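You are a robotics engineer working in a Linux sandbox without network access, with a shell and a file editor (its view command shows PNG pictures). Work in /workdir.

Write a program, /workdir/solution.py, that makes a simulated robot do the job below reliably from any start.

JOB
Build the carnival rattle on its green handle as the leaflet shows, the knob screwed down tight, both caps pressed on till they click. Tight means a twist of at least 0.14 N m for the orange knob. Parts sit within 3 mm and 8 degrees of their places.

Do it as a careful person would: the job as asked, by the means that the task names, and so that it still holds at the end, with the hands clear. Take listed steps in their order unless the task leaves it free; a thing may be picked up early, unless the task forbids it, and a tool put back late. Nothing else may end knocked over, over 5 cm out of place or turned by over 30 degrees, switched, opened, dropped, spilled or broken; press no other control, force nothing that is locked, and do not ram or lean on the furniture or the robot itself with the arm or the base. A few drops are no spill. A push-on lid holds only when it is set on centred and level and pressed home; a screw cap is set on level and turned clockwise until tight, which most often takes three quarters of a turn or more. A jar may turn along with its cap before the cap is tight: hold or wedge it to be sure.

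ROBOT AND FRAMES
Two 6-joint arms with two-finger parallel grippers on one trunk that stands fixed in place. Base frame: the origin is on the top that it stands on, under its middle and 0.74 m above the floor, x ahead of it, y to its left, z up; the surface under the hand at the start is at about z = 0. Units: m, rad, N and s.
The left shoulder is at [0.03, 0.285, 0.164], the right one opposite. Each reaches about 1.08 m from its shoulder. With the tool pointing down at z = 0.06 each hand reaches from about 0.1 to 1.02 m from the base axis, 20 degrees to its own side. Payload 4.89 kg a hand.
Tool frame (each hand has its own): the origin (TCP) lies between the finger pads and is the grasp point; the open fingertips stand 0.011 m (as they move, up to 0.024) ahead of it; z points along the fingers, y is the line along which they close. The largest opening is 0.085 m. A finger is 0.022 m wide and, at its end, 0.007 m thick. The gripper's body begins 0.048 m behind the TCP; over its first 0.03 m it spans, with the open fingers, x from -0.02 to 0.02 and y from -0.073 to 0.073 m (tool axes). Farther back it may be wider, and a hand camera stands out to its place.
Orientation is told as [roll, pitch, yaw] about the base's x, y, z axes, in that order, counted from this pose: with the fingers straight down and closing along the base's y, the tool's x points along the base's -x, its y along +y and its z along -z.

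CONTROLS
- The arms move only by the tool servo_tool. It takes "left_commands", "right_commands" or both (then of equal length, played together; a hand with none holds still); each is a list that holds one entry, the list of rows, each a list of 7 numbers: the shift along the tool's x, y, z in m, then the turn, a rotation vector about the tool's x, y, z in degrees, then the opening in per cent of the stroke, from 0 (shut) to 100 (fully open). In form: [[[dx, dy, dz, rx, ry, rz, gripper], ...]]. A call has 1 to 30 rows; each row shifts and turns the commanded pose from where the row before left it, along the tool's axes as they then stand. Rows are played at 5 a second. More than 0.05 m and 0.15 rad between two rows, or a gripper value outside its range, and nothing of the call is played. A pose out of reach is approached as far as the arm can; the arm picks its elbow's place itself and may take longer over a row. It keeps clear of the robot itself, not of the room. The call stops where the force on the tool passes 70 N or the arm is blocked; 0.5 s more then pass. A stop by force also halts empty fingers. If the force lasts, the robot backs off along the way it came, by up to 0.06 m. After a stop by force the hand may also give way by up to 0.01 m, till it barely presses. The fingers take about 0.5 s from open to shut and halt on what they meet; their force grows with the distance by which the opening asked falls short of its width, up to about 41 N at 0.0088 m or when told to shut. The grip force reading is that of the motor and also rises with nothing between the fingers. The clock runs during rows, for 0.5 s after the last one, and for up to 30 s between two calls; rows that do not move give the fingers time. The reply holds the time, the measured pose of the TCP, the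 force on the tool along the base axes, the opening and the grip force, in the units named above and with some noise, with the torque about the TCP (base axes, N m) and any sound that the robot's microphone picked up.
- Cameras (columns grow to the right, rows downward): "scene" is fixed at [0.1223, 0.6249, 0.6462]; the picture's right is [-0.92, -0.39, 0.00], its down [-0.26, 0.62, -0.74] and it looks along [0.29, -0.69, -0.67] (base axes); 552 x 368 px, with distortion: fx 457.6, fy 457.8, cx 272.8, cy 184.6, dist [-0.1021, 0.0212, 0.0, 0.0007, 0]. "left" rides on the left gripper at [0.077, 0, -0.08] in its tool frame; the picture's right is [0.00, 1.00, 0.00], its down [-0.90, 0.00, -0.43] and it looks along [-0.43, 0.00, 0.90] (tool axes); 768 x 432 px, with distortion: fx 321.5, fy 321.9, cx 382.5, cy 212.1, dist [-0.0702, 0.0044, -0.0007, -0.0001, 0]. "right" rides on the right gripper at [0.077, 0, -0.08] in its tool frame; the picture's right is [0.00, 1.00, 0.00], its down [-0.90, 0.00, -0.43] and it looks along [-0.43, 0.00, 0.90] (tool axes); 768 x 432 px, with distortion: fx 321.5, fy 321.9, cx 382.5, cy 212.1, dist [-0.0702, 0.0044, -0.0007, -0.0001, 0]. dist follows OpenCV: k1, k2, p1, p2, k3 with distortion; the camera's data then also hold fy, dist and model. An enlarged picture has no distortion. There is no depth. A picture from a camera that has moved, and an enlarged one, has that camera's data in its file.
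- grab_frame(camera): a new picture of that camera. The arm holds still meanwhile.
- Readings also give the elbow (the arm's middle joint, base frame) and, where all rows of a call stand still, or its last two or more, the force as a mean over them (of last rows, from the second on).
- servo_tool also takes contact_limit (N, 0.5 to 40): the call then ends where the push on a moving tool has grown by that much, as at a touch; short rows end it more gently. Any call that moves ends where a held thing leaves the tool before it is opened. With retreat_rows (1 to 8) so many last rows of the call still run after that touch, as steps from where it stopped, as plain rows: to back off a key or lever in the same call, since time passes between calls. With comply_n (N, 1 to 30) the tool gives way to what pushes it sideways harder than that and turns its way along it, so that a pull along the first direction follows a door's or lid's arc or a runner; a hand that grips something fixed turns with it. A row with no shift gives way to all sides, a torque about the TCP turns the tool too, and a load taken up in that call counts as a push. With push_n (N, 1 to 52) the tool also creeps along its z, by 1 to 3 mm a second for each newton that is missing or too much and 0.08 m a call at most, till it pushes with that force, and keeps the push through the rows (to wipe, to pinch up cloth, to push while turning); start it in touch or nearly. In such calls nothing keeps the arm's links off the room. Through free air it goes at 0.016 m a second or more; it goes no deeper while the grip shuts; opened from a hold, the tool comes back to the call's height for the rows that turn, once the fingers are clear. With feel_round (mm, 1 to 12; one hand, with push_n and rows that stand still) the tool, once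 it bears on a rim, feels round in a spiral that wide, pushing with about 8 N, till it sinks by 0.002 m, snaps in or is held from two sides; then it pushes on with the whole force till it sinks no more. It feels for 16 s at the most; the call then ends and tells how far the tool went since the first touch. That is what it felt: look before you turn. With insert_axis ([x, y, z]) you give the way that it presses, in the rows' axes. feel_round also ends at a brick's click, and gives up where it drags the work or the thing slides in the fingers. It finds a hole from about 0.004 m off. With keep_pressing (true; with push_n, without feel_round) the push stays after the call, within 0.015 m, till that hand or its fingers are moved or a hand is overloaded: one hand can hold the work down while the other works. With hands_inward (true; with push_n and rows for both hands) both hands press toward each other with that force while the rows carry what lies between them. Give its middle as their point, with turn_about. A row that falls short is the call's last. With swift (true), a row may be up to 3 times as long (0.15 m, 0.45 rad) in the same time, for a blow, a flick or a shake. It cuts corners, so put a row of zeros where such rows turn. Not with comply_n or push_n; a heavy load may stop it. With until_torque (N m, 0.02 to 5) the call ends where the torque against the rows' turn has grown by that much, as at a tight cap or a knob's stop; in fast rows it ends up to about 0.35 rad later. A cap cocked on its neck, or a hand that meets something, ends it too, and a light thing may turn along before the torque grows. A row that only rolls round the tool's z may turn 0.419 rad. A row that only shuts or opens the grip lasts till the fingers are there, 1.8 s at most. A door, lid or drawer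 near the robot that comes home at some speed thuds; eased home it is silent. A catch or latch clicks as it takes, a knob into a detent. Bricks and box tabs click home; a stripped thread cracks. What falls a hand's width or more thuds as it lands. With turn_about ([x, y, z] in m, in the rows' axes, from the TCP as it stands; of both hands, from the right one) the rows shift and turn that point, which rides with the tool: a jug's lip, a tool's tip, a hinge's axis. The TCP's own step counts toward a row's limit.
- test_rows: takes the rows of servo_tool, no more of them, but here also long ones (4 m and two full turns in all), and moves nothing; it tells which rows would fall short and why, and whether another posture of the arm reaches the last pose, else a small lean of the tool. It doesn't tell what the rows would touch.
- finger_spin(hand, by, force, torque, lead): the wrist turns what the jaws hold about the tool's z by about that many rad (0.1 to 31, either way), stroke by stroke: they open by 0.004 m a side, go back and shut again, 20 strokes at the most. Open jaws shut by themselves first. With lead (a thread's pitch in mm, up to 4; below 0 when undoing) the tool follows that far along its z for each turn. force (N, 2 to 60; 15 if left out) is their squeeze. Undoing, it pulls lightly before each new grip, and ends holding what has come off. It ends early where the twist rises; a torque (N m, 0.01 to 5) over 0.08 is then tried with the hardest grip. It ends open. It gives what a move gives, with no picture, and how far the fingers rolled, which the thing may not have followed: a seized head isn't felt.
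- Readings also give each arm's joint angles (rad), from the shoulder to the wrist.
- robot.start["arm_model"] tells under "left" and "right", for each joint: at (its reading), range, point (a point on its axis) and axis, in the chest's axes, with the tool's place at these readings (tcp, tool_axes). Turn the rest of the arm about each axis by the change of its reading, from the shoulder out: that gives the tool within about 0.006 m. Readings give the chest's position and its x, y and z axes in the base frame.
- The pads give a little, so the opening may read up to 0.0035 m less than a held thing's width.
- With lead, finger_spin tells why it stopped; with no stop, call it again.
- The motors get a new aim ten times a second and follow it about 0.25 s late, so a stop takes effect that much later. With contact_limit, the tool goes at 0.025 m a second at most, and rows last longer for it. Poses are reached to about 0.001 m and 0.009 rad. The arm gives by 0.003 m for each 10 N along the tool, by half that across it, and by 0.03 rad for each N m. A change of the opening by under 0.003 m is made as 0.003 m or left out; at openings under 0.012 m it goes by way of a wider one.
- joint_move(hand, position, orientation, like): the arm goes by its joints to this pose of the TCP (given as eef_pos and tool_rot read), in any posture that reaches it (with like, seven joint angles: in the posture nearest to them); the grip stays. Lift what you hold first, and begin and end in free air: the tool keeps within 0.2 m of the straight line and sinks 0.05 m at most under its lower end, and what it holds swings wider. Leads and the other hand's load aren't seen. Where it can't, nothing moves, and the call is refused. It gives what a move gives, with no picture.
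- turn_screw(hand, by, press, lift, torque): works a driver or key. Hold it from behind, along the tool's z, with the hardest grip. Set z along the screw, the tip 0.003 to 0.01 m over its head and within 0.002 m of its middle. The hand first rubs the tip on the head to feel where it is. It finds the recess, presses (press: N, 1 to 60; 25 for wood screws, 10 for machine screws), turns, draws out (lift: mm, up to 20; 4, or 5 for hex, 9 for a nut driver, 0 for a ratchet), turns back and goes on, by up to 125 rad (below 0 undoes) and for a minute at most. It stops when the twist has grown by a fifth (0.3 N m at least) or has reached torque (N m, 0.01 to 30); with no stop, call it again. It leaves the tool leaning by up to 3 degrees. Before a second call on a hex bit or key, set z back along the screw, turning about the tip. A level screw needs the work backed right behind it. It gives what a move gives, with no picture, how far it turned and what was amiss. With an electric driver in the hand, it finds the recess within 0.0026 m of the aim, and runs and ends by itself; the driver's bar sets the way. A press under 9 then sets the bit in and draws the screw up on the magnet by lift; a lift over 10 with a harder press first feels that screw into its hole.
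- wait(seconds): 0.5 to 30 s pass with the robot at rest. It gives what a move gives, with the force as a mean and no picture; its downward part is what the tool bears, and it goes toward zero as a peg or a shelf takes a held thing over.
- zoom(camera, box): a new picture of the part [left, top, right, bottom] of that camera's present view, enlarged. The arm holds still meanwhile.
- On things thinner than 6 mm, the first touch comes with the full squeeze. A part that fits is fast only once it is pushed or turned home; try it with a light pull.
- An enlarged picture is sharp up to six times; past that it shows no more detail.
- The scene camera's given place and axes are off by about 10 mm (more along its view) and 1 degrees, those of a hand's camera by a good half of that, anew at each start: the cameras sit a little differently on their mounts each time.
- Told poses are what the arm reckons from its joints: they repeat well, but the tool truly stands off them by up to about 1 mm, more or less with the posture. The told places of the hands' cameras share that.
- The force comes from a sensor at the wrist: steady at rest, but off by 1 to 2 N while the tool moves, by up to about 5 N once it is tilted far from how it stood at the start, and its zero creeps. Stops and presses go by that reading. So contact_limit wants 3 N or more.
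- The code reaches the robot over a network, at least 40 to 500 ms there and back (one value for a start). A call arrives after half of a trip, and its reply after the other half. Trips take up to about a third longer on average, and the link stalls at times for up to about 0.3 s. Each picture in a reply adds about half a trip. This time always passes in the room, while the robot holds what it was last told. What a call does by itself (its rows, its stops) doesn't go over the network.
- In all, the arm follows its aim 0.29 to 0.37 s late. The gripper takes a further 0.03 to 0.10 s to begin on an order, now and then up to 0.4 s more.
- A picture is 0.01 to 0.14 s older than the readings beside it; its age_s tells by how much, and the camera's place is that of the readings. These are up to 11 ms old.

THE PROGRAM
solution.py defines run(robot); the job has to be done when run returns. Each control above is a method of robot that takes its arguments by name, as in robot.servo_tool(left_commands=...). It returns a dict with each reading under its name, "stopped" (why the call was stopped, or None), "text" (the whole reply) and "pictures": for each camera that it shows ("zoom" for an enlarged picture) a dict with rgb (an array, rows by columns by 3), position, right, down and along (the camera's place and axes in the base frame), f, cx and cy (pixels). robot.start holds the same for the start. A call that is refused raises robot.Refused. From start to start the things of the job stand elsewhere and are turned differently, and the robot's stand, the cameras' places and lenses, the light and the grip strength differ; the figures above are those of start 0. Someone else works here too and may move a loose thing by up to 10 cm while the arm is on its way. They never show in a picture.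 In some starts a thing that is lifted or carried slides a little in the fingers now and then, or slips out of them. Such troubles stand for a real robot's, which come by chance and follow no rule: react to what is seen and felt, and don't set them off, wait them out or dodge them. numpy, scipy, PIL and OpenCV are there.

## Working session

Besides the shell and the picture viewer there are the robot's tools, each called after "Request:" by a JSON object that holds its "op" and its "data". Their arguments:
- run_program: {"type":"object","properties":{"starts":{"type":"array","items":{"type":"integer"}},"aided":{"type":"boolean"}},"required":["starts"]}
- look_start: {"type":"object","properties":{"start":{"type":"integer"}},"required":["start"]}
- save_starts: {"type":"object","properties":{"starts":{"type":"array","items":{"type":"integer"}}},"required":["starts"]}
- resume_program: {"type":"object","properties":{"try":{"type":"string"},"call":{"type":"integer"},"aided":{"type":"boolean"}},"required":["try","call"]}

Start 0 reads:
time_s: 0.0
left_eef_pos: [0.5311, 0.1782, 0.3277]
left_tool_rot: [-0.002, -0.002, 0.0]
left_wrist_force: [0.0, 0.0, 0.0]
left_wrist_torque: [0.0, 0.0, 0.0]
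left_grip_width: 0.0852
left_gripper_force: 0.0
left_joint angles: [0.218, 0.049, 0.0, 1.571, 1.62, 1.569, 0.218]
left_elbow: [0.0791, 0.409, 0.5887]
right_eef_pos: [0.5129, -0.2274, 0.3698]
right_tool_rot: [0.0, 0.002, 0.0]
right_wrist_force: [0.0, 0.0, 0.0]
right_wrist_torque: [0.0, 0.0, 0.0]
right_grip_width: 0.0852
right_gripper_force: 0.1
right_joint angles: [0.126, -0.04, 0.0, 1.552, 1.51, 1.571, 0.126]
right_elbow: [0.0421, -0.415, 0.5889]
chest position: [-0.0, -0.0001, 0.1641]
chest axes: [[1.0, 0.0, 0.0], [0.0, 1.0, 0.0], [0.0, 0.0, 1.0]]
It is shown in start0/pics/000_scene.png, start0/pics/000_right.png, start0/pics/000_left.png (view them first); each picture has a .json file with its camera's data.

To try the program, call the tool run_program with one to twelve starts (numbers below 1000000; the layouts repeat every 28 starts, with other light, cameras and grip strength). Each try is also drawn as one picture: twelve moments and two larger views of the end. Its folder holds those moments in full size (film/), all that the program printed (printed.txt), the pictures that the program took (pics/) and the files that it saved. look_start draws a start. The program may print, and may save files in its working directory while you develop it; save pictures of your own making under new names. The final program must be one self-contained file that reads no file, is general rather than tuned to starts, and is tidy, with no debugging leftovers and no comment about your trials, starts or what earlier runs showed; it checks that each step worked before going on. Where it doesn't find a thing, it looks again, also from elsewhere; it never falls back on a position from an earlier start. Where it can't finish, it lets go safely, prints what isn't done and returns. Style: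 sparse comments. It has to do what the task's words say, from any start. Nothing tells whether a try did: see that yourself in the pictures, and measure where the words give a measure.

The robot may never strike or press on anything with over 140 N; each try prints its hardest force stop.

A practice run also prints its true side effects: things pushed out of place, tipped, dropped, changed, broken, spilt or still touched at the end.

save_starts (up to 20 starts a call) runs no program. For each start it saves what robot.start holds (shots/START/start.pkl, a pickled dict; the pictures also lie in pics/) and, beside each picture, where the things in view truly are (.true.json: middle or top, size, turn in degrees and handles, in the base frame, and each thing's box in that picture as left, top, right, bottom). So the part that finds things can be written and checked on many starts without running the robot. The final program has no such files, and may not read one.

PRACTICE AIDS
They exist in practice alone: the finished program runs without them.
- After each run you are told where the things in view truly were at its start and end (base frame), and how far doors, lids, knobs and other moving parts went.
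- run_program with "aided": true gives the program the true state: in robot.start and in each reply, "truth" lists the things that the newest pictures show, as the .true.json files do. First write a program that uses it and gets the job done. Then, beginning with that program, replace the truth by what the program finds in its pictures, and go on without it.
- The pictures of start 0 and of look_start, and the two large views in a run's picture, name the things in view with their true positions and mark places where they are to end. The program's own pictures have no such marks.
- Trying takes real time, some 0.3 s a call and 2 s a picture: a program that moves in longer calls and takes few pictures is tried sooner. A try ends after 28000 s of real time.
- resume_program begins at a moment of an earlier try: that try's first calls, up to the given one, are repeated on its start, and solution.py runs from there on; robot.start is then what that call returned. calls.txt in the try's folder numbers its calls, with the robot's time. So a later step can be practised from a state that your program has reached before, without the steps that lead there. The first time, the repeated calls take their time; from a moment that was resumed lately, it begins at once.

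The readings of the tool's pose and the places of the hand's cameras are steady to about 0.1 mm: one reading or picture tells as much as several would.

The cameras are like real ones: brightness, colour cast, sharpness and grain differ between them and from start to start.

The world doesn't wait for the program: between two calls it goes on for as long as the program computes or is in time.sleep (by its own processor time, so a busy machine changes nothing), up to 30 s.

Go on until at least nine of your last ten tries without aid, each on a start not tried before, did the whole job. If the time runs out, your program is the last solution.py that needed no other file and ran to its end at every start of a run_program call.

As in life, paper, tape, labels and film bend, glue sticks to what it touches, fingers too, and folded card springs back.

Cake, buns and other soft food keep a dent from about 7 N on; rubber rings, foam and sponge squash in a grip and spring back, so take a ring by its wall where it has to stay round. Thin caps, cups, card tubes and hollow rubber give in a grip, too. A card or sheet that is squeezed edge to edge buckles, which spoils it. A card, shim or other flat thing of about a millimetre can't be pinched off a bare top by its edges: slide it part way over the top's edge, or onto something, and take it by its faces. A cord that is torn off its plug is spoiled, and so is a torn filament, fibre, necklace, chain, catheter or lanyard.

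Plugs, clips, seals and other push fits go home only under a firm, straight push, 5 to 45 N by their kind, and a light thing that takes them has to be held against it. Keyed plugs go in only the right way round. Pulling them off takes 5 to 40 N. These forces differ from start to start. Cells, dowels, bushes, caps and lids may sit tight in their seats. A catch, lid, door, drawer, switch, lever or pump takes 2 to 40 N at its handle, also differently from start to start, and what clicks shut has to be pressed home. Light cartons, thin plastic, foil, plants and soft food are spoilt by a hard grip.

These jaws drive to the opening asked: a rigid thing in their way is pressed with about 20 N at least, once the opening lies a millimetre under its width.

```bash
cd /workdir; ls -laR . | head -50; cat start0/pics/*.json; nproc; free -g; python3 -V; pip list 2>/dev/null | head -50
```

```text
.:
total 16
drwxr-xr-x  4 agent agent 4096 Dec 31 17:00 .
drwxr-xr-x 22 root  root  4096 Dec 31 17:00 ..
drwxr-xr-x  2 agent agent 4096 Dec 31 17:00 pics
drwxr-xr-x  3 agent agent 4096 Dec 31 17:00 start0

./pics:
total 8
drwxr-xr-x 2 agent agent 4096 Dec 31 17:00 .
drwxr-xr-x 4 agent agent 4096 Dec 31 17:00 ..

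./start0:
total 12
drwxr-xr-x 3 agent agent 4096 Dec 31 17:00 .
drwxr-xr-x 4 agent agent 4096 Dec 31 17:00 ..
drwxr-xr-x 2 agent agent 4096 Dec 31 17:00 pics

./start0/pics:
total 1084
drwxr-xr-x 2 agent agent   4096 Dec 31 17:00 .
drwxr-xr-x 3 agent agent   4096 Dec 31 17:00 ..
-rw-r--r-- 1 agent agent    277 Jan  1  1970 000_left.json
-rw-r--r-- 1 agent agent 379237 Jan  1  1970 000_left.png
-rw-r--r-- 1 agent agent    276 Jan  1  1970 000_right.json
-rw-r--r-- 1 agent agent 448679 Jan  1  1970 000_right.png
-rw-r--r-- 1 agent agent    272 Jan  1  1970 000_scene.json
-rw-r--r-- 1 agent agent 254206 Jan  1  1970 000_scene.png
{"position": [0.4537, 0.1787, 0.4082], "right": [-0.0012, 1.0, -0.0023], "down": [0.9027, 0.0021, 0.4303], "along": [0.4303, -0.0016, -0.9027], "f": 321.5, "cx": 382.5, "cy": 212.1, "fy": 321.9, "dist": [-0.0702, 0.0044, -0.0007, -0.0001, 0], "model": "radial", "age_s": 0.104}{"position": [0.4361, -0.2295, 0.4513], "right": [-0.0022, 1.0, -0.0023], "down": [0.9036, 0.003, 0.4284], "along": [0.4284, -0.001, -0.9036], "f": 321.5, "cx": 382.5, "cy": 212.1, "fy": 321.9, "dist": [-0.0702, 0.0044, -0.0007, -0.0001, 0], "model": "radial", "age_s": 0.108}{"position": [0.1223, 0.6249, 0.6462], "right": [-0.9225, -0.3861, 0.0], "down": [-0.2583, 0.6171, -0.7433], "along": [0.287, -0.6856, -0.669], "f": 457.6, "cx": 272.8, "cy": 184.6, "fy": 457.8, "dist": [-0.1021, 0.0212, 0.0, 0.0007, 0], "model": "radial", "age_s": 0.097}2
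               total        used        free      shared  buff/cache   available
Mem:               3           0           3           0           0           3
Swap:              0           0           0
Python 3.13.15
```

View /workdir/start0/pics/000_scene.png

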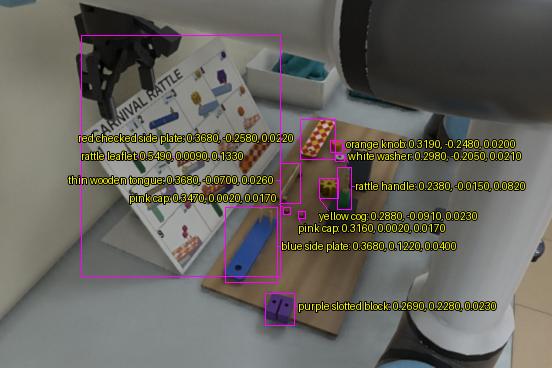

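View /workdir/start0/pics/000_left.png

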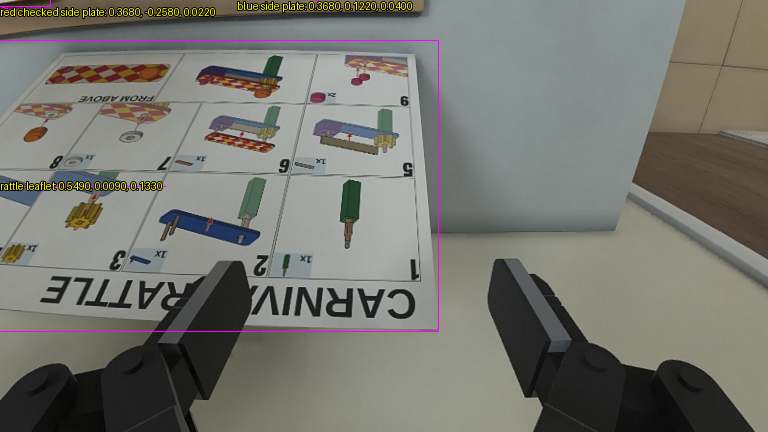

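View /workdir/start0/pics/000_right.png

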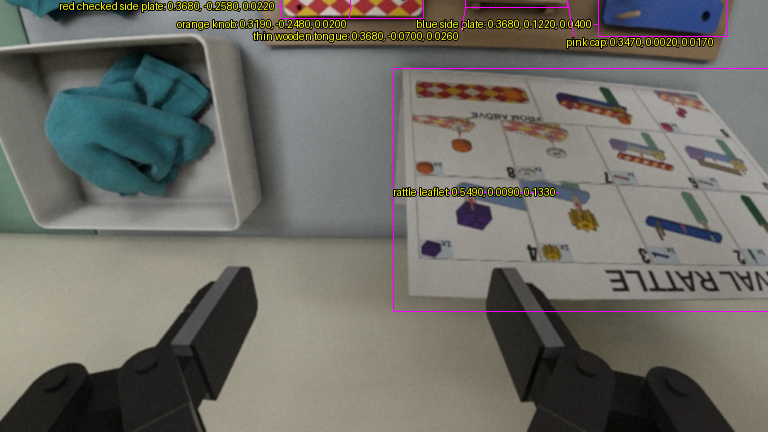

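Request:
{"op": "save_starts", "data": {"starts": [0,1,2,3,4,5,6,7,8,9,10,11,12,13]}}

```text
shots/0: start.pkl, pics/000_scene.true.json, pics/000_right.true.json, pics/000_left.true.json
shots/1: start.pkl, pics/000_scene.true.json, pics/000_right.true.json, pics/000_left.true.json
shots/2: start.pkl, pics/000_scene.true.json, pics/000_right.true.json, pics/000_left.true.json
shots/3: start.pkl, pics/000_scene.true.json, pics/000_right.true.json, pics/000_left.true.json
shots/4: start.pkl, pics/000_scene.true.json, pics/000_right.true.json, pics/000_left.true.json
shots/5: start.pkl, pics/000_scene.true.json, pics/000_right.true.json, pics/000_left.true.json
shots/6: start.pkl, pics/000_scene.true.json, pics/000_right.true.json, pics/000_left.true.json
shots/7: start.pkl, pics/000_scene.true.json, pics/000_right.true.json, pics/000_left.true.json
shots/8: start.pkl, pics/000_scene.true.json, pics/000_right.true.json, pics/000_left.true.json
shots/9: start.pkl, pics/000_scene.true.json, pics/000_right.true.json, pics/000_left.true.json
shots/10: start.pkl, pics/000_scene.true.json, pics/000_right.true.json, pics/000_left.true.json
shots/11: start.pkl, pics/000_scene.true.json, pics/000_right.true.json, pics/000_left.true.json
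shots/12: start.pkl, pics/000_scene.true.json, pics/000_right.true.json, pics/000_left.true.json
shots/13: start.pkl, pics/000_scene.true.json, pics/000_right.true.json, pics/000_left.true.json
```

```bash
cd /workdir; ls -R shots | head -40; cat shots/0/pics/*scene*.true.json; python3 -c "
import cv2, scipy, numpy, PIL; print(cv2.__version__, scipy.__version__, numpy.__version__, PIL.__version__)"; python3 -c "import matplotlib; print(matplotlib.__version__)"
```

```text
shots:
0
1
10
11
12
13
2
3
4
5
6
7
8
9

shots/0:
pics
start.pkl

shots/0/pics:
000_left.json
000_left.png
000_left.true.json
000_right.json
000_right.png
000_right.true.json
000_scene.json
000_scene.png
000_scene.true.json

shots/1:
pics
start.pkl

shots/1/pics:
000_left.json
000_left.png
000_left.true.json
000_right.json
{"time_s": 0.0, "things": [{"name": "blue side plate", "centre": [0.368, 0.122, 0.04], "size": [0.16, 0.038, 0.042], "yaw": -90.0, "tilt": 0, "foot_top_z": [0.019, 0.061], "box": [225, 207, 277, 282]}, {"name": "yellow cog", "centre": [0.288, -0.091, 0.023], "size": [0.036, 0.036, 0.024], "yaw": -177.0, "tilt": 0, "foot_top_z": [0.011, 0.035], "box": [319, 178, 338, 198]}, {"name": "purple slotted block", "centre": [0.269, 0.228, 0.023], "size": [0.036, 0.038, 0.024], "yaw": -84.0, "tilt": 0, "foot_top_z": [0.011, 0.035], "box": [265, 293, 294, 325]}, {"name": "thin wooden tongue", "centre": [0.368, -0.07, 0.026], "size": [0.113, 0.003, 0.022], "yaw": -90.0, "tilt": 0, "foot_top_z": [0.015, 0.038], "box": [280, 163, 300, 203]}, {"name": "red checked side plate", "centre": [0.368, -0.258, 0.022], "size": [0.16, 0.038, 0.006], "yaw": -90.0, "tilt": 0, "foot_top_z": [0.019, 0.025], "box": [300, 119, 335, 159]}, {"name": "white washer", "centre": [0.298, -0.205, 0.021], "size": [0.022, 0.022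, 0.004], "yaw": -90.0, "tilt": 0, "foot_top_z": [0.019, 0.023], "box": [335, 154, 344, 161]}, {"name": "orange knob", "centre": [0.319, -0.248, 0.02], "size": [0.028, 0.028, 0.018], "yaw": 16.0, "tilt": 0, "foot_top_z": [0.011, 0.029], "box": [330, 140, 342, 152]}, {"name": "pink cap", "centre": [0.347, 0.002, 0.017], "size": [0.013, 0.013, 0.012], "yaw": 171.0, "tilt": 0, "foot_top_z": [0.011, 0.023], "box": [283, 207, 290, 214]}, {"name": "pink cap", "centre": [0.316, 0.002, 0.017], "size": [0.013, 0.013, 0.012], "yaw": 161.0, "tilt": 0, "foot_top_z": [0.011, 0.023], "box": [298, 211, 305, 218]}, {"name": "rattle leaflet", "centre": [0.549, 0.009, 0.133], "size": [0.42, 0.193, 0.265], "yaw": -92.0, "tilt": 0, "foot_top_z": [0.0, 0.265], "box": [81, 35, 280, 276]}, {"name": "rattle handle", "centre": [0.238, -0.015, 0.082], "size": [0.02, 0.02, 0.132], "yaw": -90.0, "tilt": 0, "foot_top_z": [0.016, 0.148], "box": [337, 167, 351, 209]}]}4.12.0 1.16.1 2.3.5 12.3.0Traceback (most recent call last):
  File "<string>", line 1, in <module>
    import matplotlib; print(matplotlib.__version__)
    ^^^^^^^^^^^^^^^^^
ModuleNotFoundError: No module named 'matplotlib'
```

```bash
cd /workdir; cat > show_truth.py <<'E'
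import json,sys,glob
for s in sys.argv[1:]:
    d={}
    print('start',s)
    for c in ['scene','left','right']:
        t=json.load(open(f'shots/{s}/pics/000_{c}.true.json'))
        for th in t['things']:
            k=(th['name'],tuple(th['centre']))
            if k not in d:
                d[k]=1
                print('  ',c[0],{k:v for k,v in th.items() if k not in('box',)})
E
python3 show_truth.py 0 1 2 3 4 5 6 7 | cut -c1-200; python3 -c "
import pickle
d=pickle.load(open('shots/0/start.pkl','rb'))
for k,v in d.items():
    if k!='pictures': print(k,v)
for k,v in d['pictures'].items(): print(k,{a:(b if a!='rgb' else b.shape) for a,b in v.items()})
"
```

```text
start 0
   s {'name': 'blue side plate', 'centre': [0.368, 0.122, 0.04], 'size': [0.16, 0.038, 0.042], 'yaw': -90.0, 'tilt': 0, 'foot_top_z': [0.019, 0.061]}
   s {'name': 'yellow cog', 'centre': [0.288, -0.091, 0.023], 'size': [0.036, 0.036, 0.024], 'yaw': -177.0, 'tilt': 0, 'foot_top_z': [0.011, 0.035]}
   s {'name': 'purple slotted block', 'centre': [0.269, 0.228, 0.023], 'size': [0.036, 0.038, 0.024], 'yaw': -84.0, 'tilt': 0, 'foot_top_z': [0.011, 0.035]}
   s {'name': 'thin wooden tongue', 'centre': [0.368, -0.07, 0.026], 'size': [0.113, 0.003, 0.022], 'yaw': -90.0, 'tilt': 0, 'foot_top_z': [0.015, 0.038]}
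   s {'name': 'red checked side plate', 'centre': [0.368, -0.258, 0.022], 'size': [0.16, 0.038, 0.006], 'yaw': -90.0, 'tilt': 0, 'foot_top_z': [0.019, 0.025]}
   s {'name': 'white washer', 'centre': [0.298, -0.205, 0.021], 'size': [0.022, 0.022, 0.004], 'yaw': -90.0, 'tilt': 0, 'foot_top_z': [0.019, 0.023]}
   s {'name': 'orange knob', 'centre': [0.319, -0.248, 0.02], 'size': [0.028, 0.028, 0.018], 'yaw': 16.0, 'tilt': 0, 'foot_top_z': [0.011, 0.029]}
   s {'name': 'pink cap', 'centre': [0.347, 0.002, 0.017], 'size': [0.013, 0.013, 0.012], 'yaw': 171.0, 'tilt': 0, 'foot_top_z': [0.011, 0.023]}
   s {'name': 'pink cap', 'centre': [0.316, 0.002, 0.017], 'size': [0.013, 0.013, 0.012], 'yaw': 161.0, 'tilt': 0, 'foot_top_z': [0.011, 0.023]}
   s {'name': 'rattle leaflet', 'centre': [0.549, 0.009, 0.133], 'size': [0.42, 0.193, 0.265], 'yaw': -92.0, 'tilt': 0, 'foot_top_z': [0.0, 0.265]}
   s {'name': 'rattle handle', 'centre': [0.238, -0.015, 0.082], 'size': [0.02, 0.02, 0.132], 'yaw': -90.0, 'tilt': 0, 'foot_top_z': [0.016, 0.148]}
start 1
   s {'name': 'blue side plate', 'centre': [0.418, 0.272, 0.04], 'size': [0.16, 0.038, 0.042], 'yaw': -90.0, 'tilt': 0, 'foot_top_z': [0.019, 0.061]}
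   s {'name': 'yellow cog', 'centre': [0.352, 0.177, 0.023], 'size': [0.036, 0.036, 0.024], 'yaw': -134.0, 'tilt': 0, 'foot_top_z': [0.011, 0.035]}
   s {'name': 'purple slotted block', 'centre': [0.306, 0.312, 0.023], 'size': [0.036, 0.038, 0.024], 'yaw': 103.0, 'tilt': 0, 'foot_top_z': [0.011, 0.035]}
   s {'name': 'thin wooden tongue', 'centre': [0.418, 0.08, 0.026], 'size': [0.113, 0.003, 0.022], 'yaw': -90.0, 'tilt': 0, 'foot_top_z': [0.015, 0.038]}
   s {'name': 'red checked side plate', 'centre': [0.418, -0.108, 0.022], 'size': [0.16, 0.038, 0.006], 'yaw': -90.0, 'tilt': 0, 'foot_top_z': [0.019, 0.025]}
   s {'name': 'white washer', 'centre': [0.348, -0.055, 0.021], 'size': [0.022, 0.022, 0.004], 'yaw': -90.0, 'tilt': 0, 'foot_top_z': [0.019, 0.023]}
   s {'name': 'orange knob', 'centre': [0.35, 0.097, 0.02], 'size': [0.028, 0.028, 0.018], 'yaw': -142.0, 'tilt': 0, 'foot_top_z': [0.011, 0.029]}
   s {'name': 'pink cap', 'centre': [0.312, -0.014, 0.017], 'size': [0.013, 0.013, 0.012], 'yaw': 174.0, 'tilt': 0, 'foot_top_z': [0.011, 0.023]}
   s {'name': 'pink cap', 'centre': [0.344, -0.017, 0.017], 'size': [0.013, 0.013, 0.012], 'yaw': -61.0, 'tilt': 0, 'foot_top_z': [0.011, 0.023]}
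   s {'name': 'rattle leaflet', 'centre': [0.604, 0.121, 0.133], 'size': [0.42, 0.193, 0.265], 'yaw': -93.0, 'tilt': 0, 'foot_top_z': [0.0, 0.265]}
   s {'name': 'rattle handle', 'centre': [0.288, 0.135, 0.082], 'size': [0.02, 0.02, 0.132], 'yaw': -90.0, 'tilt': 0, 'foot_top_z': [0.016, 0.148]}
   s {'name': 'rattle work board', 'centre': [0.343, 0.08, 0.05], 'size': [0.6, 0.25, 0.1], 'yaw': -90.0, 'tilt': 0, 'foot_top_z': [0.0, 0.1]}
start 2
   s {'name': 'blue side plate', 'centre': [0.418, 0.172, 0.04], 'size': [0.16, 0.038, 0.042], 'yaw': -90.0, 'tilt': 0, 'foot_top_z': [0.019, 0.061]}
   s {'name': 'yellow cog', 'centre': [0.288, 0.174, 0.023], 'size': [0.036, 0.036, 0.024], 'yaw': -131.0, 'tilt': 0, 'foot_top_z': [0.011, 0.035]}
   s {'name': 'purple slotted block', 'centre': [0.479, -0.04, 0.019], 'size': [0.036, 0.038, 0.024], 'yaw': -90.0, 'tilt': 26, 'foot_top_z': [0.0, 0.039]}
   s {'name': 'thin wooden tongue', 'centre': [0.418, -0.02, 0.026], 'size': [0.113, 0.003, 0.022], 'yaw': -90.0, 'tilt': 0, 'foot_top_z': [0.015, 0.038]}
   s {'name': 'red checked side plate', 'centre': [0.418, -0.208, 0.022], 'size': [0.16, 0.038, 0.006], 'yaw': -90.0, 'tilt': 0, 'foot_top_z': [0.019, 0.025]}
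   s {'name': 'white washer', 'centre': [0.348, -0.155, 0.021], 'size': [0.022, 0.022, 0.004], 'yaw': -90.0, 'tilt': 0, 'foot_top_z': [0.019, 0.023]}
   s {'name': 'orange knob', 'centre': [0.339, -0.083, 0.02], 'size': [0.028, 0.028, 0.018], 'yaw': 52.0, 'tilt': 0, 'foot_top_z': [0.011, 0.029]}
   s {'name': 'pink cap', 'centre': [0.35, 0.056, 0.017], 'size': [0.013, 0.013, 0.012], 'yaw': 154.0, 'tilt': 0, 'foot_top_z': [0.011, 0.023]}
   s {'name': 'pink cap', 'centre': [0.283, -0.21, 0.017], 'size': [0.013, 0.013, 0.012], 'yaw': -90.0, 'tilt': 0, 'foot_top_z': [0.011, 0.023]}
   s {'name': 'rattle leaflet', 'centre': [0.617, 0.07, 0.133], 'size': [0.42, 0.193, 0.265], 'yaw': -93.0, 'tilt': 0, 'foot_top_z': [0.0, 0.265]}
   s {'name': 'rattle handle', 'centre': [0.288, 0.035, 0.082], 'size': [0.02, 0.02, 0.132], 'yaw': -90.0, 'tilt': 0, 'foot_top_z': [0.016, 0.148]}
   s {'name': 'rattle work board', 'centre': [0.343, -0.02, 0.05], 'size': [0.6, 0.25, 0.1], 'yaw': -90.0, 'tilt': 0, 'foot_top_z': [0.0, 0.1]}
   s {'name': 'teal painting t-shirt', 'centre': [0.57, -0.514, 0.036], 'corners': [[0.47, -0.479, 0.006], [0.641, -0.614, 0.008], [0.671, -0.565, 0.008], [0.523, -0.397, 0.012]], 'top_z': 0.115, 'own
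   s {'name': 'shirt basket', 'centre': [0.573, -0.505, 0.045], 'size': [0.3, 0.23, 0.09], 'yaw': 90.0, 'tilt': 0, 'foot_top_z': [0.0, 0.09]}
start 3
   s {'name': 'blue side plate', 'centre': [0.418, 0.122, 0.04], 'size': [0.16, 0.038, 0.042], 'yaw': -90.0, 'tilt': 0, 'foot_top_z': [0.019, 0.061]}
   s {'name': 'yellow cog', 'centre': [0.29, 0.094, 0.023], 'size': [0.036, 0.036, 0.024], 'yaw': -89.0, 'tilt': 0, 'foot_top_z': [0.011, 0.035]}
   s {'name': 'purple slotted block', 'centre': [0.348, 0.183, 0.023], 'size': [0.036, 0.038, 0.024], 'yaw': 108.0, 'tilt': 0, 'foot_top_z': [0.011, 0.035]}
   s {'name': 'thin wooden tongue', 'centre': [0.418, -0.07, 0.026], 'size': [0.113, 0.003, 0.022], 'yaw': -90.0, 'tilt': 0, 'foot_top_z': [0.015, 0.038]}
   s {'name': 'red checked side plate', 'centre': [0.418, -0.258, 0.022], 'size': [0.16, 0.038, 0.006], 'yaw': -90.0, 'tilt': 0, 'foot_top_z': [0.019, 0.025]}
   s {'name': 'white washer', 'centre': [0.348, -0.205, 0.021], 'size': [0.022, 0.022, 0.004], 'yaw': -90.0, 'tilt': 0, 'foot_top_z': [0.019, 0.023]}
   s {'name': 'orange knob', 'centre': [0.279, -0.104, 0.02], 'size': [0.028, 0.028, 0.018], 'yaw': -10.0, 'tilt': 0, 'foot_top_z': [0.011, 0.029]}
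   s {'name': 'pink cap', 'centre': [0.259, 0.045, 0.017], 'size': [0.013, 0.013, 0.012], 'yaw': -109.0, 'tilt': 0, 'foot_top_z': [0.011, 0.023]}
   s {'name': 'pink cap', 'centre': [0.379, -0.027, 0.017], 'size': [0.013, 0.013, 0.012], 'yaw': -173.0, 'tilt': 0, 'foot_top_z': [0.011, 0.023]}
   s {'name': 'teal painting t-shirt', 'centre': [0.57, -0.564, 0.036], 'corners': [[0.47, -0.529, 0.006], [0.641, -0.664, 0.008], [0.671, -0.615, 0.008], [0.523, -0.447, 0.012]], 'top_z': 0.115, 'own
   s {'name': 'shirt basket', 'centre': [0.573, -0.555, 0.045], 'size': [0.3, 0.23, 0.09], 'yaw': 90.0, 'tilt': 0, 'foot_top_z': [0.0, 0.09]}
   s {'name': 'rattle leaflet', 'centre': [0.603, -0.056, 0.133], 'size': [0.42, 0.193, 0.265], 'yaw': -86.0, 'tilt': 0, 'foot_top_z': [0.0, 0.265]}
   s {'name': 'rattle handle', 'centre': [0.288, -0.015, 0.082], 'size': [0.02, 0.02, 0.132], 'yaw': -90.0, 'tilt': 0, 'foot_top_z': [0.016, 0.148]}
start 4
   s {'name': 'blue side plate', 'centre': [0.418, 0.172, 0.04], 'size': [0.16, 0.038, 0.042], 'yaw': -90.0, 'tilt': 0, 'foot_top_z': [0.019, 0.061]}
   s {'name': 'yellow cog', 'centre': [0.256, 0.164, 0.023], 'size': [0.036, 0.036, 0.024], 'yaw': -95.0, 'tilt': 0, 'foot_top_z': [0.011, 0.035]}
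   s {'name': 'purple slotted block', 'centre': [0.273, 0.242, 0.023], 'size': [0.036, 0.038, 0.024], 'yaw': -140.0, 'tilt': 0, 'foot_top_z': [0.011, 0.035]}
   s {'name': 'thin wooden tongue', 'centre': [0.418, -0.02, 0.026], 'size': [0.113, 0.003, 0.022], 'yaw': -90.0, 'tilt': 0, 'foot_top_z': [0.015, 0.038]}
   s {'name': 'red checked side plate', 'centre': [0.418, -0.208, 0.022], 'size': [0.16, 0.038, 0.006], 'yaw': -90.0, 'tilt': 0, 'foot_top_z': [0.019, 0.025]}
   s {'name': 'white washer', 'centre': [0.348, -0.155, 0.021], 'size': [0.022, 0.022, 0.004], 'yaw': -90.0, 'tilt': 0, 'foot_top_z': [0.019, 0.023]}
   s {'name': 'orange knob', 'centre': [0.364, 0.009, 0.02], 'size': [0.028, 0.028, 0.018], 'yaw': 80.0, 'tilt': 0, 'foot_top_z': [0.011, 0.029]}
   s {'name': 'pink cap', 'centre': [0.353, -0.054, 0.017], 'size': [0.013, 0.013, 0.012], 'yaw': -14.0, 'tilt': 0, 'foot_top_z': [0.011, 0.023]}
   s {'name': 'pink cap', 'centre': [0.284, -0.045, 0.017], 'size': [0.013, 0.013, 0.012], 'yaw': 54.0, 'tilt': 0, 'foot_top_z': [0.011, 0.023]}
   s {'name': 'rattle leaflet', 'centre': [0.6, 0.055, 0.133], 'size': [0.42, 0.193, 0.265], 'yaw': -92.0, 'tilt': 0, 'foot_top_z': [0.0, 0.265]}
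   s {'name': 'rattle handle', 'centre': [0.288, 0.035, 0.082], 'size': [0.02, 0.02, 0.132], 'yaw': -90.0, 'tilt': 0, 'foot_top_z': [0.016, 0.148]}
   s {'name': 'rattle work board', 'centre': [0.343, -0.02, 0.05], 'size': [0.6, 0.25, 0.1], 'yaw': -90.0, 'tilt': 0, 'foot_top_z': [0.0, 0.1]}
start 5
   s {'name': 'blue side plate', 'centre': [0.368, 0.122, 0.04], 'size': [0.16, 0.038, 0.042], 'yaw': -90.0, 'tilt': 0, 'foot_top_z': [0.019, 0.061]}
   s {'name': 'yellow cog', 'centre': [0.299, -0.005, 0.023], 'size': [0.036, 0.036, 0.024], 'yaw': 30.0, 'tilt': 0, 'foot_top_z': [0.011, 0.035]}
   s {'name': 'purple slotted block', 'centre': [0.329, 0.244, 0.019], 'size': [0.036, 0.038, 0.024], 'yaw': 49.0, 'tilt': 17, 'foot_top_z': [0.0, 0.039]}
   s {'name': 'thin wooden tongue', 'centre': [0.368, -0.07, 0.026], 'size': [0.113, 0.003, 0.022], 'yaw': -90.0, 'tilt': 0, 'foot_top_z': [0.015, 0.038]}
   s {'name': 'red checked side plate', 'centre': [0.368, -0.258, 0.022], 'size': [0.16, 0.038, 0.006], 'yaw': -90.0, 'tilt': 0, 'foot_top_z': [0.019, 0.025]}
   s {'name': 'white washer', 'centre': [0.298, -0.205, 0.021], 'size': [0.022, 0.022, 0.004], 'yaw': -90.0, 'tilt': 0, 'foot_top_z': [0.019, 0.023]}
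   s {'name': 'orange knob', 'centre': [0.317, -0.063, 0.02], 'size': [0.028, 0.028, 0.018], 'yaw': -154.0, 'tilt': 0, 'foot_top_z': [0.011, 0.029]}
   s {'name': 'pink cap', 'centre': [0.212, -0.194, 0.017], 'size': [0.013, 0.013, 0.012], 'yaw': -179.0, 'tilt': 0, 'foot_top_z': [0.011, 0.023]}
   s {'name': 'rattle leaflet', 'centre': [0.566, 0.012, 0.133], 'size': [0.42, 0.193, 0.265], 'yaw': -85.0, 'tilt': 0, 'foot_top_z': [0.0, 0.265]}
start 6
   s {'name': 'blue side plate', 'centre': [0.318, 0.122, 0.04], 'size': [0.16, 0.038, 0.042], 'yaw': -90.0, 'tilt': 0, 'foot_top_z': [0.019, 0.061]}
   s {'name': 'yellow cog', 'centre': [0.199, 0.081, 0.023], 'size': [0.036, 0.036, 0.024], 'yaw': -122.0, 'tilt': 0, 'foot_top_z': [0.011, 0.035]}
   s {'name': 'thin wooden tongue', 'centre': [0.318, -0.07, 0.026], 'size': [0.113, 0.003, 0.022], 'yaw': -90.0, 'tilt': 0, 'foot_top_z': [0.015, 0.038]}
   s {'name': 'red checked side plate', 'centre': [0.318, -0.258, 0.022], 'size': [0.16, 0.038, 0.006], 'yaw': -90.0, 'tilt': 0, 'foot_top_z': [0.019, 0.025]}
   s {'name': 'white washer', 'centre': [0.248, -0.205, 0.021], 'size': [0.022, 0.022, 0.004], 'yaw': -90.0, 'tilt': 0, 'foot_top_z': [0.019, 0.023]}
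   s {'name': 'orange knob', 'centre': [0.154, -0.272, 0.02], 'size': [0.028, 0.028, 0.018], 'yaw': 106.0, 'tilt': 0, 'foot_top_z': [0.011, 0.029]}
   s {'name': 'pink cap', 'centre': [0.249, 0.087, 0.017], 'size': [0.013, 0.013, 0.012], 'yaw': 155.0, 'tilt': 0, 'foot_top_z': [0.011, 0.023]}
   s {'name': 'pink cap', 'centre': [0.286, -0.1, 0.017], 'size': [0.013, 0.013, 0.012], 'yaw': -166.0, 'tilt': 0, 'foot_top_z': [0.011, 0.023]}
   s {'name': 'rattle leaflet', 'centre': [0.509, -0.159, 0.133], 'size': [0.42, 0.193, 0.265], 'yaw': -83.0, 'tilt': 0, 'foot_top_z': [0.0, 0.265]}
   s {'name': 'teal painting t-shirt', 'centre': [0.47, -0.564, 0.036], 'corners': [[0.371, -0.529, 0.006], [0.541, -0.663, 0.008], [0.571, -0.614, 0.008], [0.423, -0.446, 0.012]], 'top_z': 0.115, 'ow
   s {'name': 'shirt basket', 'centre': [0.473, -0.555, 0.045], 'size': [0.3, 0.23, 0.09], 'yaw': 90.0, 'tilt': 0, 'foot_top_z': [0.0, 0.09]}
start 7
   s {'name': 'blue side plate', 'centre': [0.418, 0.172, 0.04], 'size': [0.16, 0.038, 0.042], 'yaw': -90.0, 'tilt': 0, 'foot_top_z': [0.019, 0.061]}
   s {'name': 'yellow cog', 'centre': [0.275, 0.175, 0.023], 'size': [0.036, 0.036, 0.024], 'yaw': 123.0, 'tilt': 0, 'foot_top_z': [0.011, 0.035]}
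   s {'name': 'purple slotted block', 'centre': [0.46, -0.014, 0.023], 'size': [0.036, 0.038, 0.024], 'yaw': 11.0, 'tilt': 0, 'foot_top_z': [0.011, 0.035]}
   s {'name': 'thin wooden tongue', 'centre': [0.418, -0.02, 0.026], 'size': [0.113, 0.003, 0.022], 'yaw': -90.0, 'tilt': 0, 'foot_top_z': [0.015, 0.038]}
   s {'name': 'red checked side plate', 'centre': [0.418, -0.208, 0.022], 'size': [0.16, 0.038, 0.006], 'yaw': -90.0, 'tilt': 0, 'foot_top_z': [0.019, 0.025]}
   s {'name': 'white washer', 'centre': [0.348, -0.155, 0.021], 'size': [0.022, 0.022, 0.004], 'yaw': -90.0, 'tilt': 0, 'foot_top_z': [0.019, 0.023]}
   s {'name': 'orange knob', 'centre': [0.271, -0.117, 0.02], 'size': [0.028, 0.028, 0.018], 'yaw': 168.0, 'tilt': 0, 'foot_top_z': [0.011, 0.029]}
   s {'name': 'pink cap', 'centre': [0.313, -0.208, 0.017], 'size': [0.013, 0.013, 0.012], 'yaw': -56.0, 'tilt': 0, 'foot_top_z': [0.011, 0.023]}
   s {'name': 'pink cap', 'centre': [0.295, -0.176, 0.017], 'size': [0.013, 0.013, 0.012], 'yaw': -14.0, 'tilt': 0, 'foot_top_z': [0.011, 0.023]}
   s {'name': 'rattle leaflet', 'centre': [0.611, -0.115, 0.133], 'size': [0.42, 0.193, 0.265], 'yaw': -87.0, 'tilt': 0, 'foot_top_z': [0.0, 0.265]}
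   s {'name': 'rattle handle', 'centre': [0.288, 0.035, 0.082], 'size': [0.02, 0.02, 0.132], 'yaw': -90.0, 'tilt': 0, 'foot_top_z': [0.016, 0.148]}
   s {'name': 'rattle work board', 'centre': [0.343, -0.02, 0.05], 'size': [0.6, 0.25, 0.1], 'yaw': -90.0, 'tilt': 0, 'foot_top_z': [0.0, 0.1]}
   s {'name': 'teal painting t-shirt', 'centre': [0.57, -0.514, 0.036], 'corners': [[0.47, -0.479, 0.006], [0.641, -0.614, 0.008], [0.671, -0.565, 0.008], [0.523, -0.397, 0.012]], 'top_z': 0.115, 'own
   s {'name': 'shirt basket', 'centre': [0.573, -0.505, 0.045], 'size': [0.3, 0.23, 0.09], 'yaw': 90.0, 'tilt': 0, 'foot_top_z': [0.0, 0.09]}
stopped None
text time_s: 0.0
left_eef_pos: [0.5311, 0.1782, 0.3277]
left_tool_rot: [-0.002, -0.002, 0.0]
left_wrist_force: [0.0, 0.0, 0.0]
left_wrist_torque: [0.0, 0.0, 0.0]
left_grip_width: 0.0852
left_gripper_force: 0.0
left_joint angles: [0.218, 0.049, 0.0, 1.571, 1.62, 1.569, 0.218]
left_elbow: [0.0791, 0.409, 0.5887]
right_eef_pos: [0.5129, -0.2274, 0.3698]
right_tool_rot: [0.0, 0.002, 0.0]
right_wrist_force: [0.0, 0.0, 0.0]
right_wrist_torque: [0.0, 0.0, 0.0]
right_grip_width: 0.0852
right_gripper_force: 0.1
right_joint angles: [0.126, -0.04, 0.0, 1.552, 1.51, 1.571, 0.126]
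right_elbow: [0.0421, -0.415, 0.5889]
chest position: [-0.0, -0.0001, 0.1641]
chest axes: [[1.0, 0.0, 0.0], [0.0, 1.0, 0.0], [0.0, 0.0, 1.0]]
time_s 0.0
left_eef_pos [0.5311, 0.1782, 0.3277]
left_tool_rot [-0.002, -0.002, 0.0]
left_wrist_force [0.0, 0.0, 0.0]
left_wrist_torque [0.0, 0.0, 0.0]
left_grip_width 0.0852
left_gripper_force 0.0
left_joint angles [0.218, 0.049, 0.0, 1.571, 1.62, 1.569, 0.218]
left_elbow [0.0791, 0.409, 0.5887]
right_eef_pos [0.5129, -0.2274, 0.3698]
right_tool_rot [0.0, 0.002, 0.0]
right_wrist_force [0.0, 0.0, 0.0]
right_wrist_torque [0.0, 0.0, 0.0]
right_grip_width 0.0852
right_gripper_force 0.1
right_joint angles [0.126, -0.04, 0.0, 1.552, 1.51, 1.571, 0.126]
right_elbow [0.0421, -0.415, 0.5889]
chest position [-0.0, -0.0001, 0.1641]
chest axes [[1.0, 0.0, 0.0], [0.0, 1.0, 0.0], [0.0, 0.0, 1.0]]
arm_model {'left': {'at': [0.21817, 0.04852, 0.0, 1.57045, 1.62019, 1.56975, 0.21782], 'range': [[-2.96706, 2.96706], [-1.65806, 1.95477], [0.0, 0.0], [0.03491, 2.86234], [-1.15192, 4.76475], [-2.96706, 2.96706], [-3.05433, 3.05433]], 'point': [[0.06, 0.42, 0.0], [0.0301, 0.2853, 0.0], [0.0301, 0.2853, 0.0], [0.0786, 0.4087, 0.4245], [0.4608, 0.3239, 0.4057], [0.4333, 0.2, 0.4057], [0.5311, 0.1782, 0.3058]], 'axis': [[0.0, 0.0, -1.0], [0.2165, 0.9763, 0.0], [0.0, 0.0, 0.0], [0.2165, 0.9763, 0.0], [-0.2165, -0.9763, 0.0], [0.9763, -0.2165, 0.0013], [-0.001, 0.0013, 1.0]], 'slides': [False, False, False, False, False, False, False], 'tcp': [0.5312, 0.178, 0.1637], 'tool_axes': [[-1.0, 0.0003, -0.001], [0.0003, 1.0, -0.0013], [0.001, -0.0013, -1.0]]}, 'right': {'at': [0.12654, -0.04102, 0.0, 1.55195, 1.50971, 1.57149, 0.12566], 'range': [[-2.96706, 2.96706], [-1.65806, 1.95477], [0.0, 0.0], [0.03491, 2.86234], [-1.15192, 4.76475], [-2.96706, 2.96706], [-3.05433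, 3.05433]], 'point': [[0.06, -0.42, 0.0], [0.0426, -0.2831, 0.0], [0.0426, -0.2831, 0.0], [0.0418, -0.4153, 0.4247], [0.43, -0.3659, 0.4481], [0.414, -0.2399, 0.4481], [0.5131, -0.2274, 0.348]], 'axis': [[0.0, 0.0, 1.0], [-0.1261, 0.992, 0.0], [0.0, 0.0, 0.0], [-0.1261, 0.992, 0.0], [0.1261, -0.992, 0.0], [-0.992, -0.1261, 0.0012], [-0.0011, -0.0009, -1.0]], 'slides': [False, False, False, False, False, False, False], 'tcp': [0.5129, -0.2275, 0.2059], 'tool_axes': [[-1.0, -0.0008, 0.0011], [-0.0008, 1.0, -0.0009], [-0.0011, -0.0009, -1.0]]}}
scene {'position': array([0.1223, 0.6249, 0.6462]), 'right': array([-0.9225, -0.3861,  0.    ]), 'down': array([-0.2583,  0.6171, -0.7433]), 'along': array([ 0.287 , -0.6856, -0.669 ]), 'f': 457.6, 'cx': 272.8, 'cy': 184.6, 'fy': 457.8, 'dist': array([-0.1021,  0.0212,  0.    ,  0.0007,  0.    ]), 'model': 'radial', 'age_s': 0.097, 'rgb': (368, 552, 3)}
right {'position': array([ 0.4361, -0.2295,  0.4513]), 'right': array([-0.0022,  1.    , -0.0023]), 'down': array([0.9036, 0.003 , 0.4284]), 'along': array([ 0.4284, -0.001 , -0.9036]), 'f': 321.5, 'cx': 382.5, 'cy': 212.1, 'fy': 321.9, 'dist': array([-0.0702,  0.0044, -0.0007, -0.0001,  0.    ]), 'model': 'radial', 'age_s': 0.108, 'rgb': (432, 768, 3)}
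left {'position': array([0.4537, 0.1787, 0.4082]), 'right': array([-0.0012,  1.    , -0.0023]), 'down': array([0.9027, 0.0021, 0.4303]), 'along': array([ 0.4303, -0.0016, -0.9027]), 'f': 321.5, 'cx': 382.5, 'cy': 212.1, 'fy': 321.9, 'dist': array([-0.0702,  0.0044, -0.0007, -0.0001,  0.    ]), 'model': 'radial', 'age_s': 0.104, 'rgb': (432, 768, 3)}
```

```bash
cd /workdir; python3 -c "
from PIL import Image
W,H=552,368
im=Image.new('RGB',(W*3,H*4))
for i in range(12):
    im.paste(Image.open(f'shots/{i}/pics/000_scene.png'),((i%3)*W,(i//3)*H))
im.save('/tmp/m.png')
"
```

```text
(no output)
```

View /tmp/m.png

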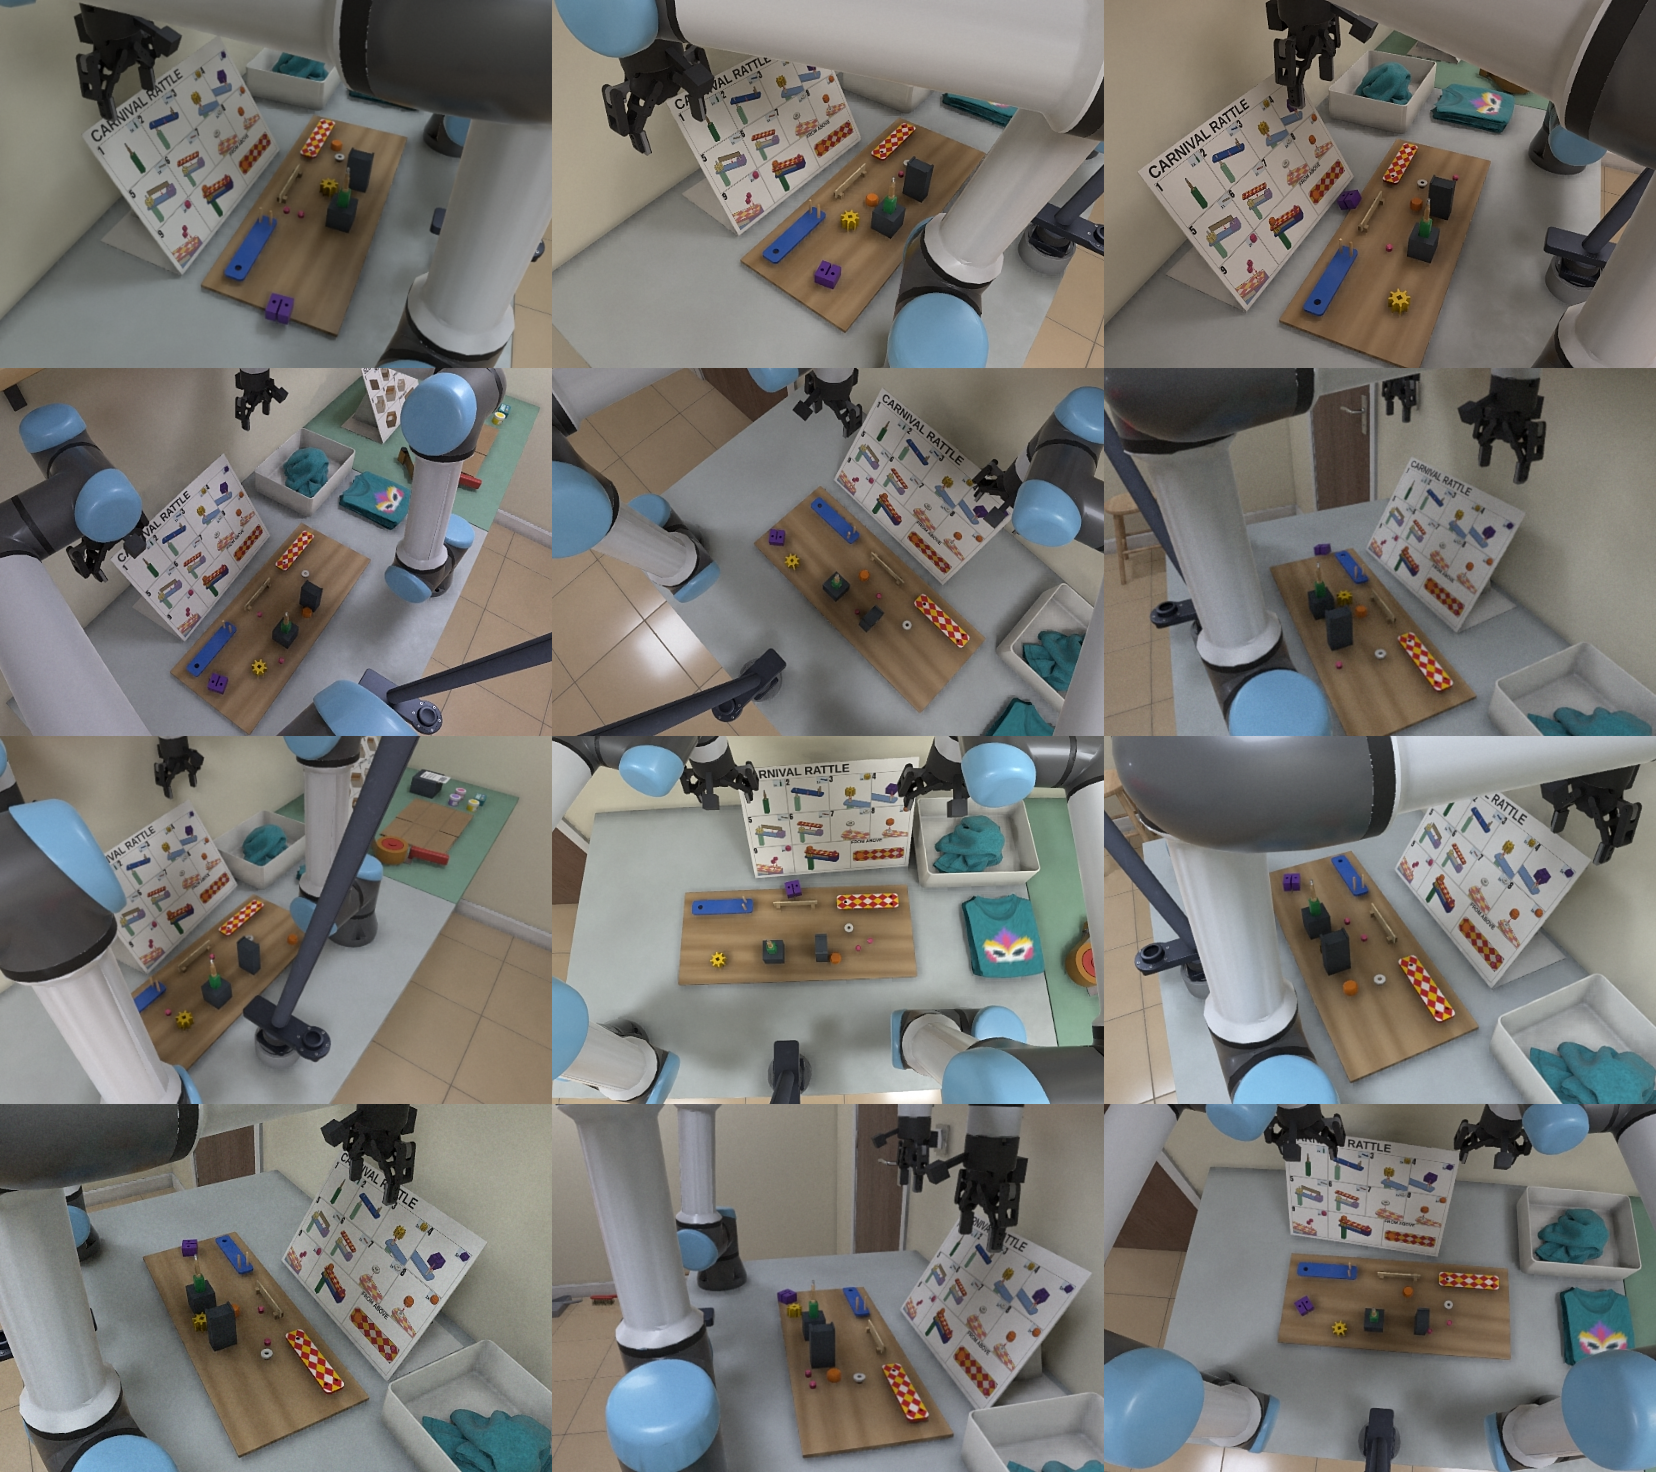

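Request:
{"op": "save_starts", "data": {"starts": [14,15,16,17,18,19,20,21,22,23,24,25,26,27,28,29,30]}}

```text
shots/14: start.pkl, pics/000_scene.true.json, pics/000_right.true.json, pics/000_left.true.json
shots/15: start.pkl, pics/000_scene.true.json, pics/000_right.true.json, pics/000_left.true.json
shots/16: start.pkl, pics/000_scene.true.json, pics/000_right.true.json, pics/000_left.true.json
shots/17: start.pkl, pics/000_scene.true.json, pics/000_right.true.json, pics/000_left.true.json
shots/18: start.pkl, pics/000_scene.true.json, pics/000_right.true.json, pics/000_left.true.json
shots/19: start.pkl, pics/000_scene.true.json, pics/000_right.true.json, pics/000_left.true.json
shots/20: start.pkl, pics/000_scene.true.json, pics/000_right.true.json, pics/000_left.true.json
shots/21: start.pkl, pics/000_scene.true.json, pics/000_right.true.json, pics/000_left.true.json
shots/22: start.pkl, pics/000_scene.true.json, pics/000_right.true.json, pics/000_left.true.json
shots/23: start.pkl, pics/000_scene.true.json, pics/000_right.true.json, pics/000_left.true.json
shots/24: start.pkl, pics/000_scene.true.json, pics/000_right.true.json, pics/000_left.true.json
shots/25: start.pkl, pics/000_scene.true.json, pics/000_right.true.json, pics/000_left.true.json
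shots/26: start.pkl, pics/000_scene.true.json, pics/000_right.true.json, pics/000_left.true.json
shots/27: start.pkl, pics/000_scene.true.json, pics/000_right.true.json, pics/000_left.true.json
shots/28: start.pkl, pics/000_scene.true.json, pics/000_right.true.json, pics/000_left.true.json
shots/29: start.pkl, pics/000_scene.true.json, pics/000_right.true.json, pics/000_left.true.json
shots/30: start.pkl, pics/000_scene.true.json, pics/000_right.true.json, pics/000_left.true.json
```

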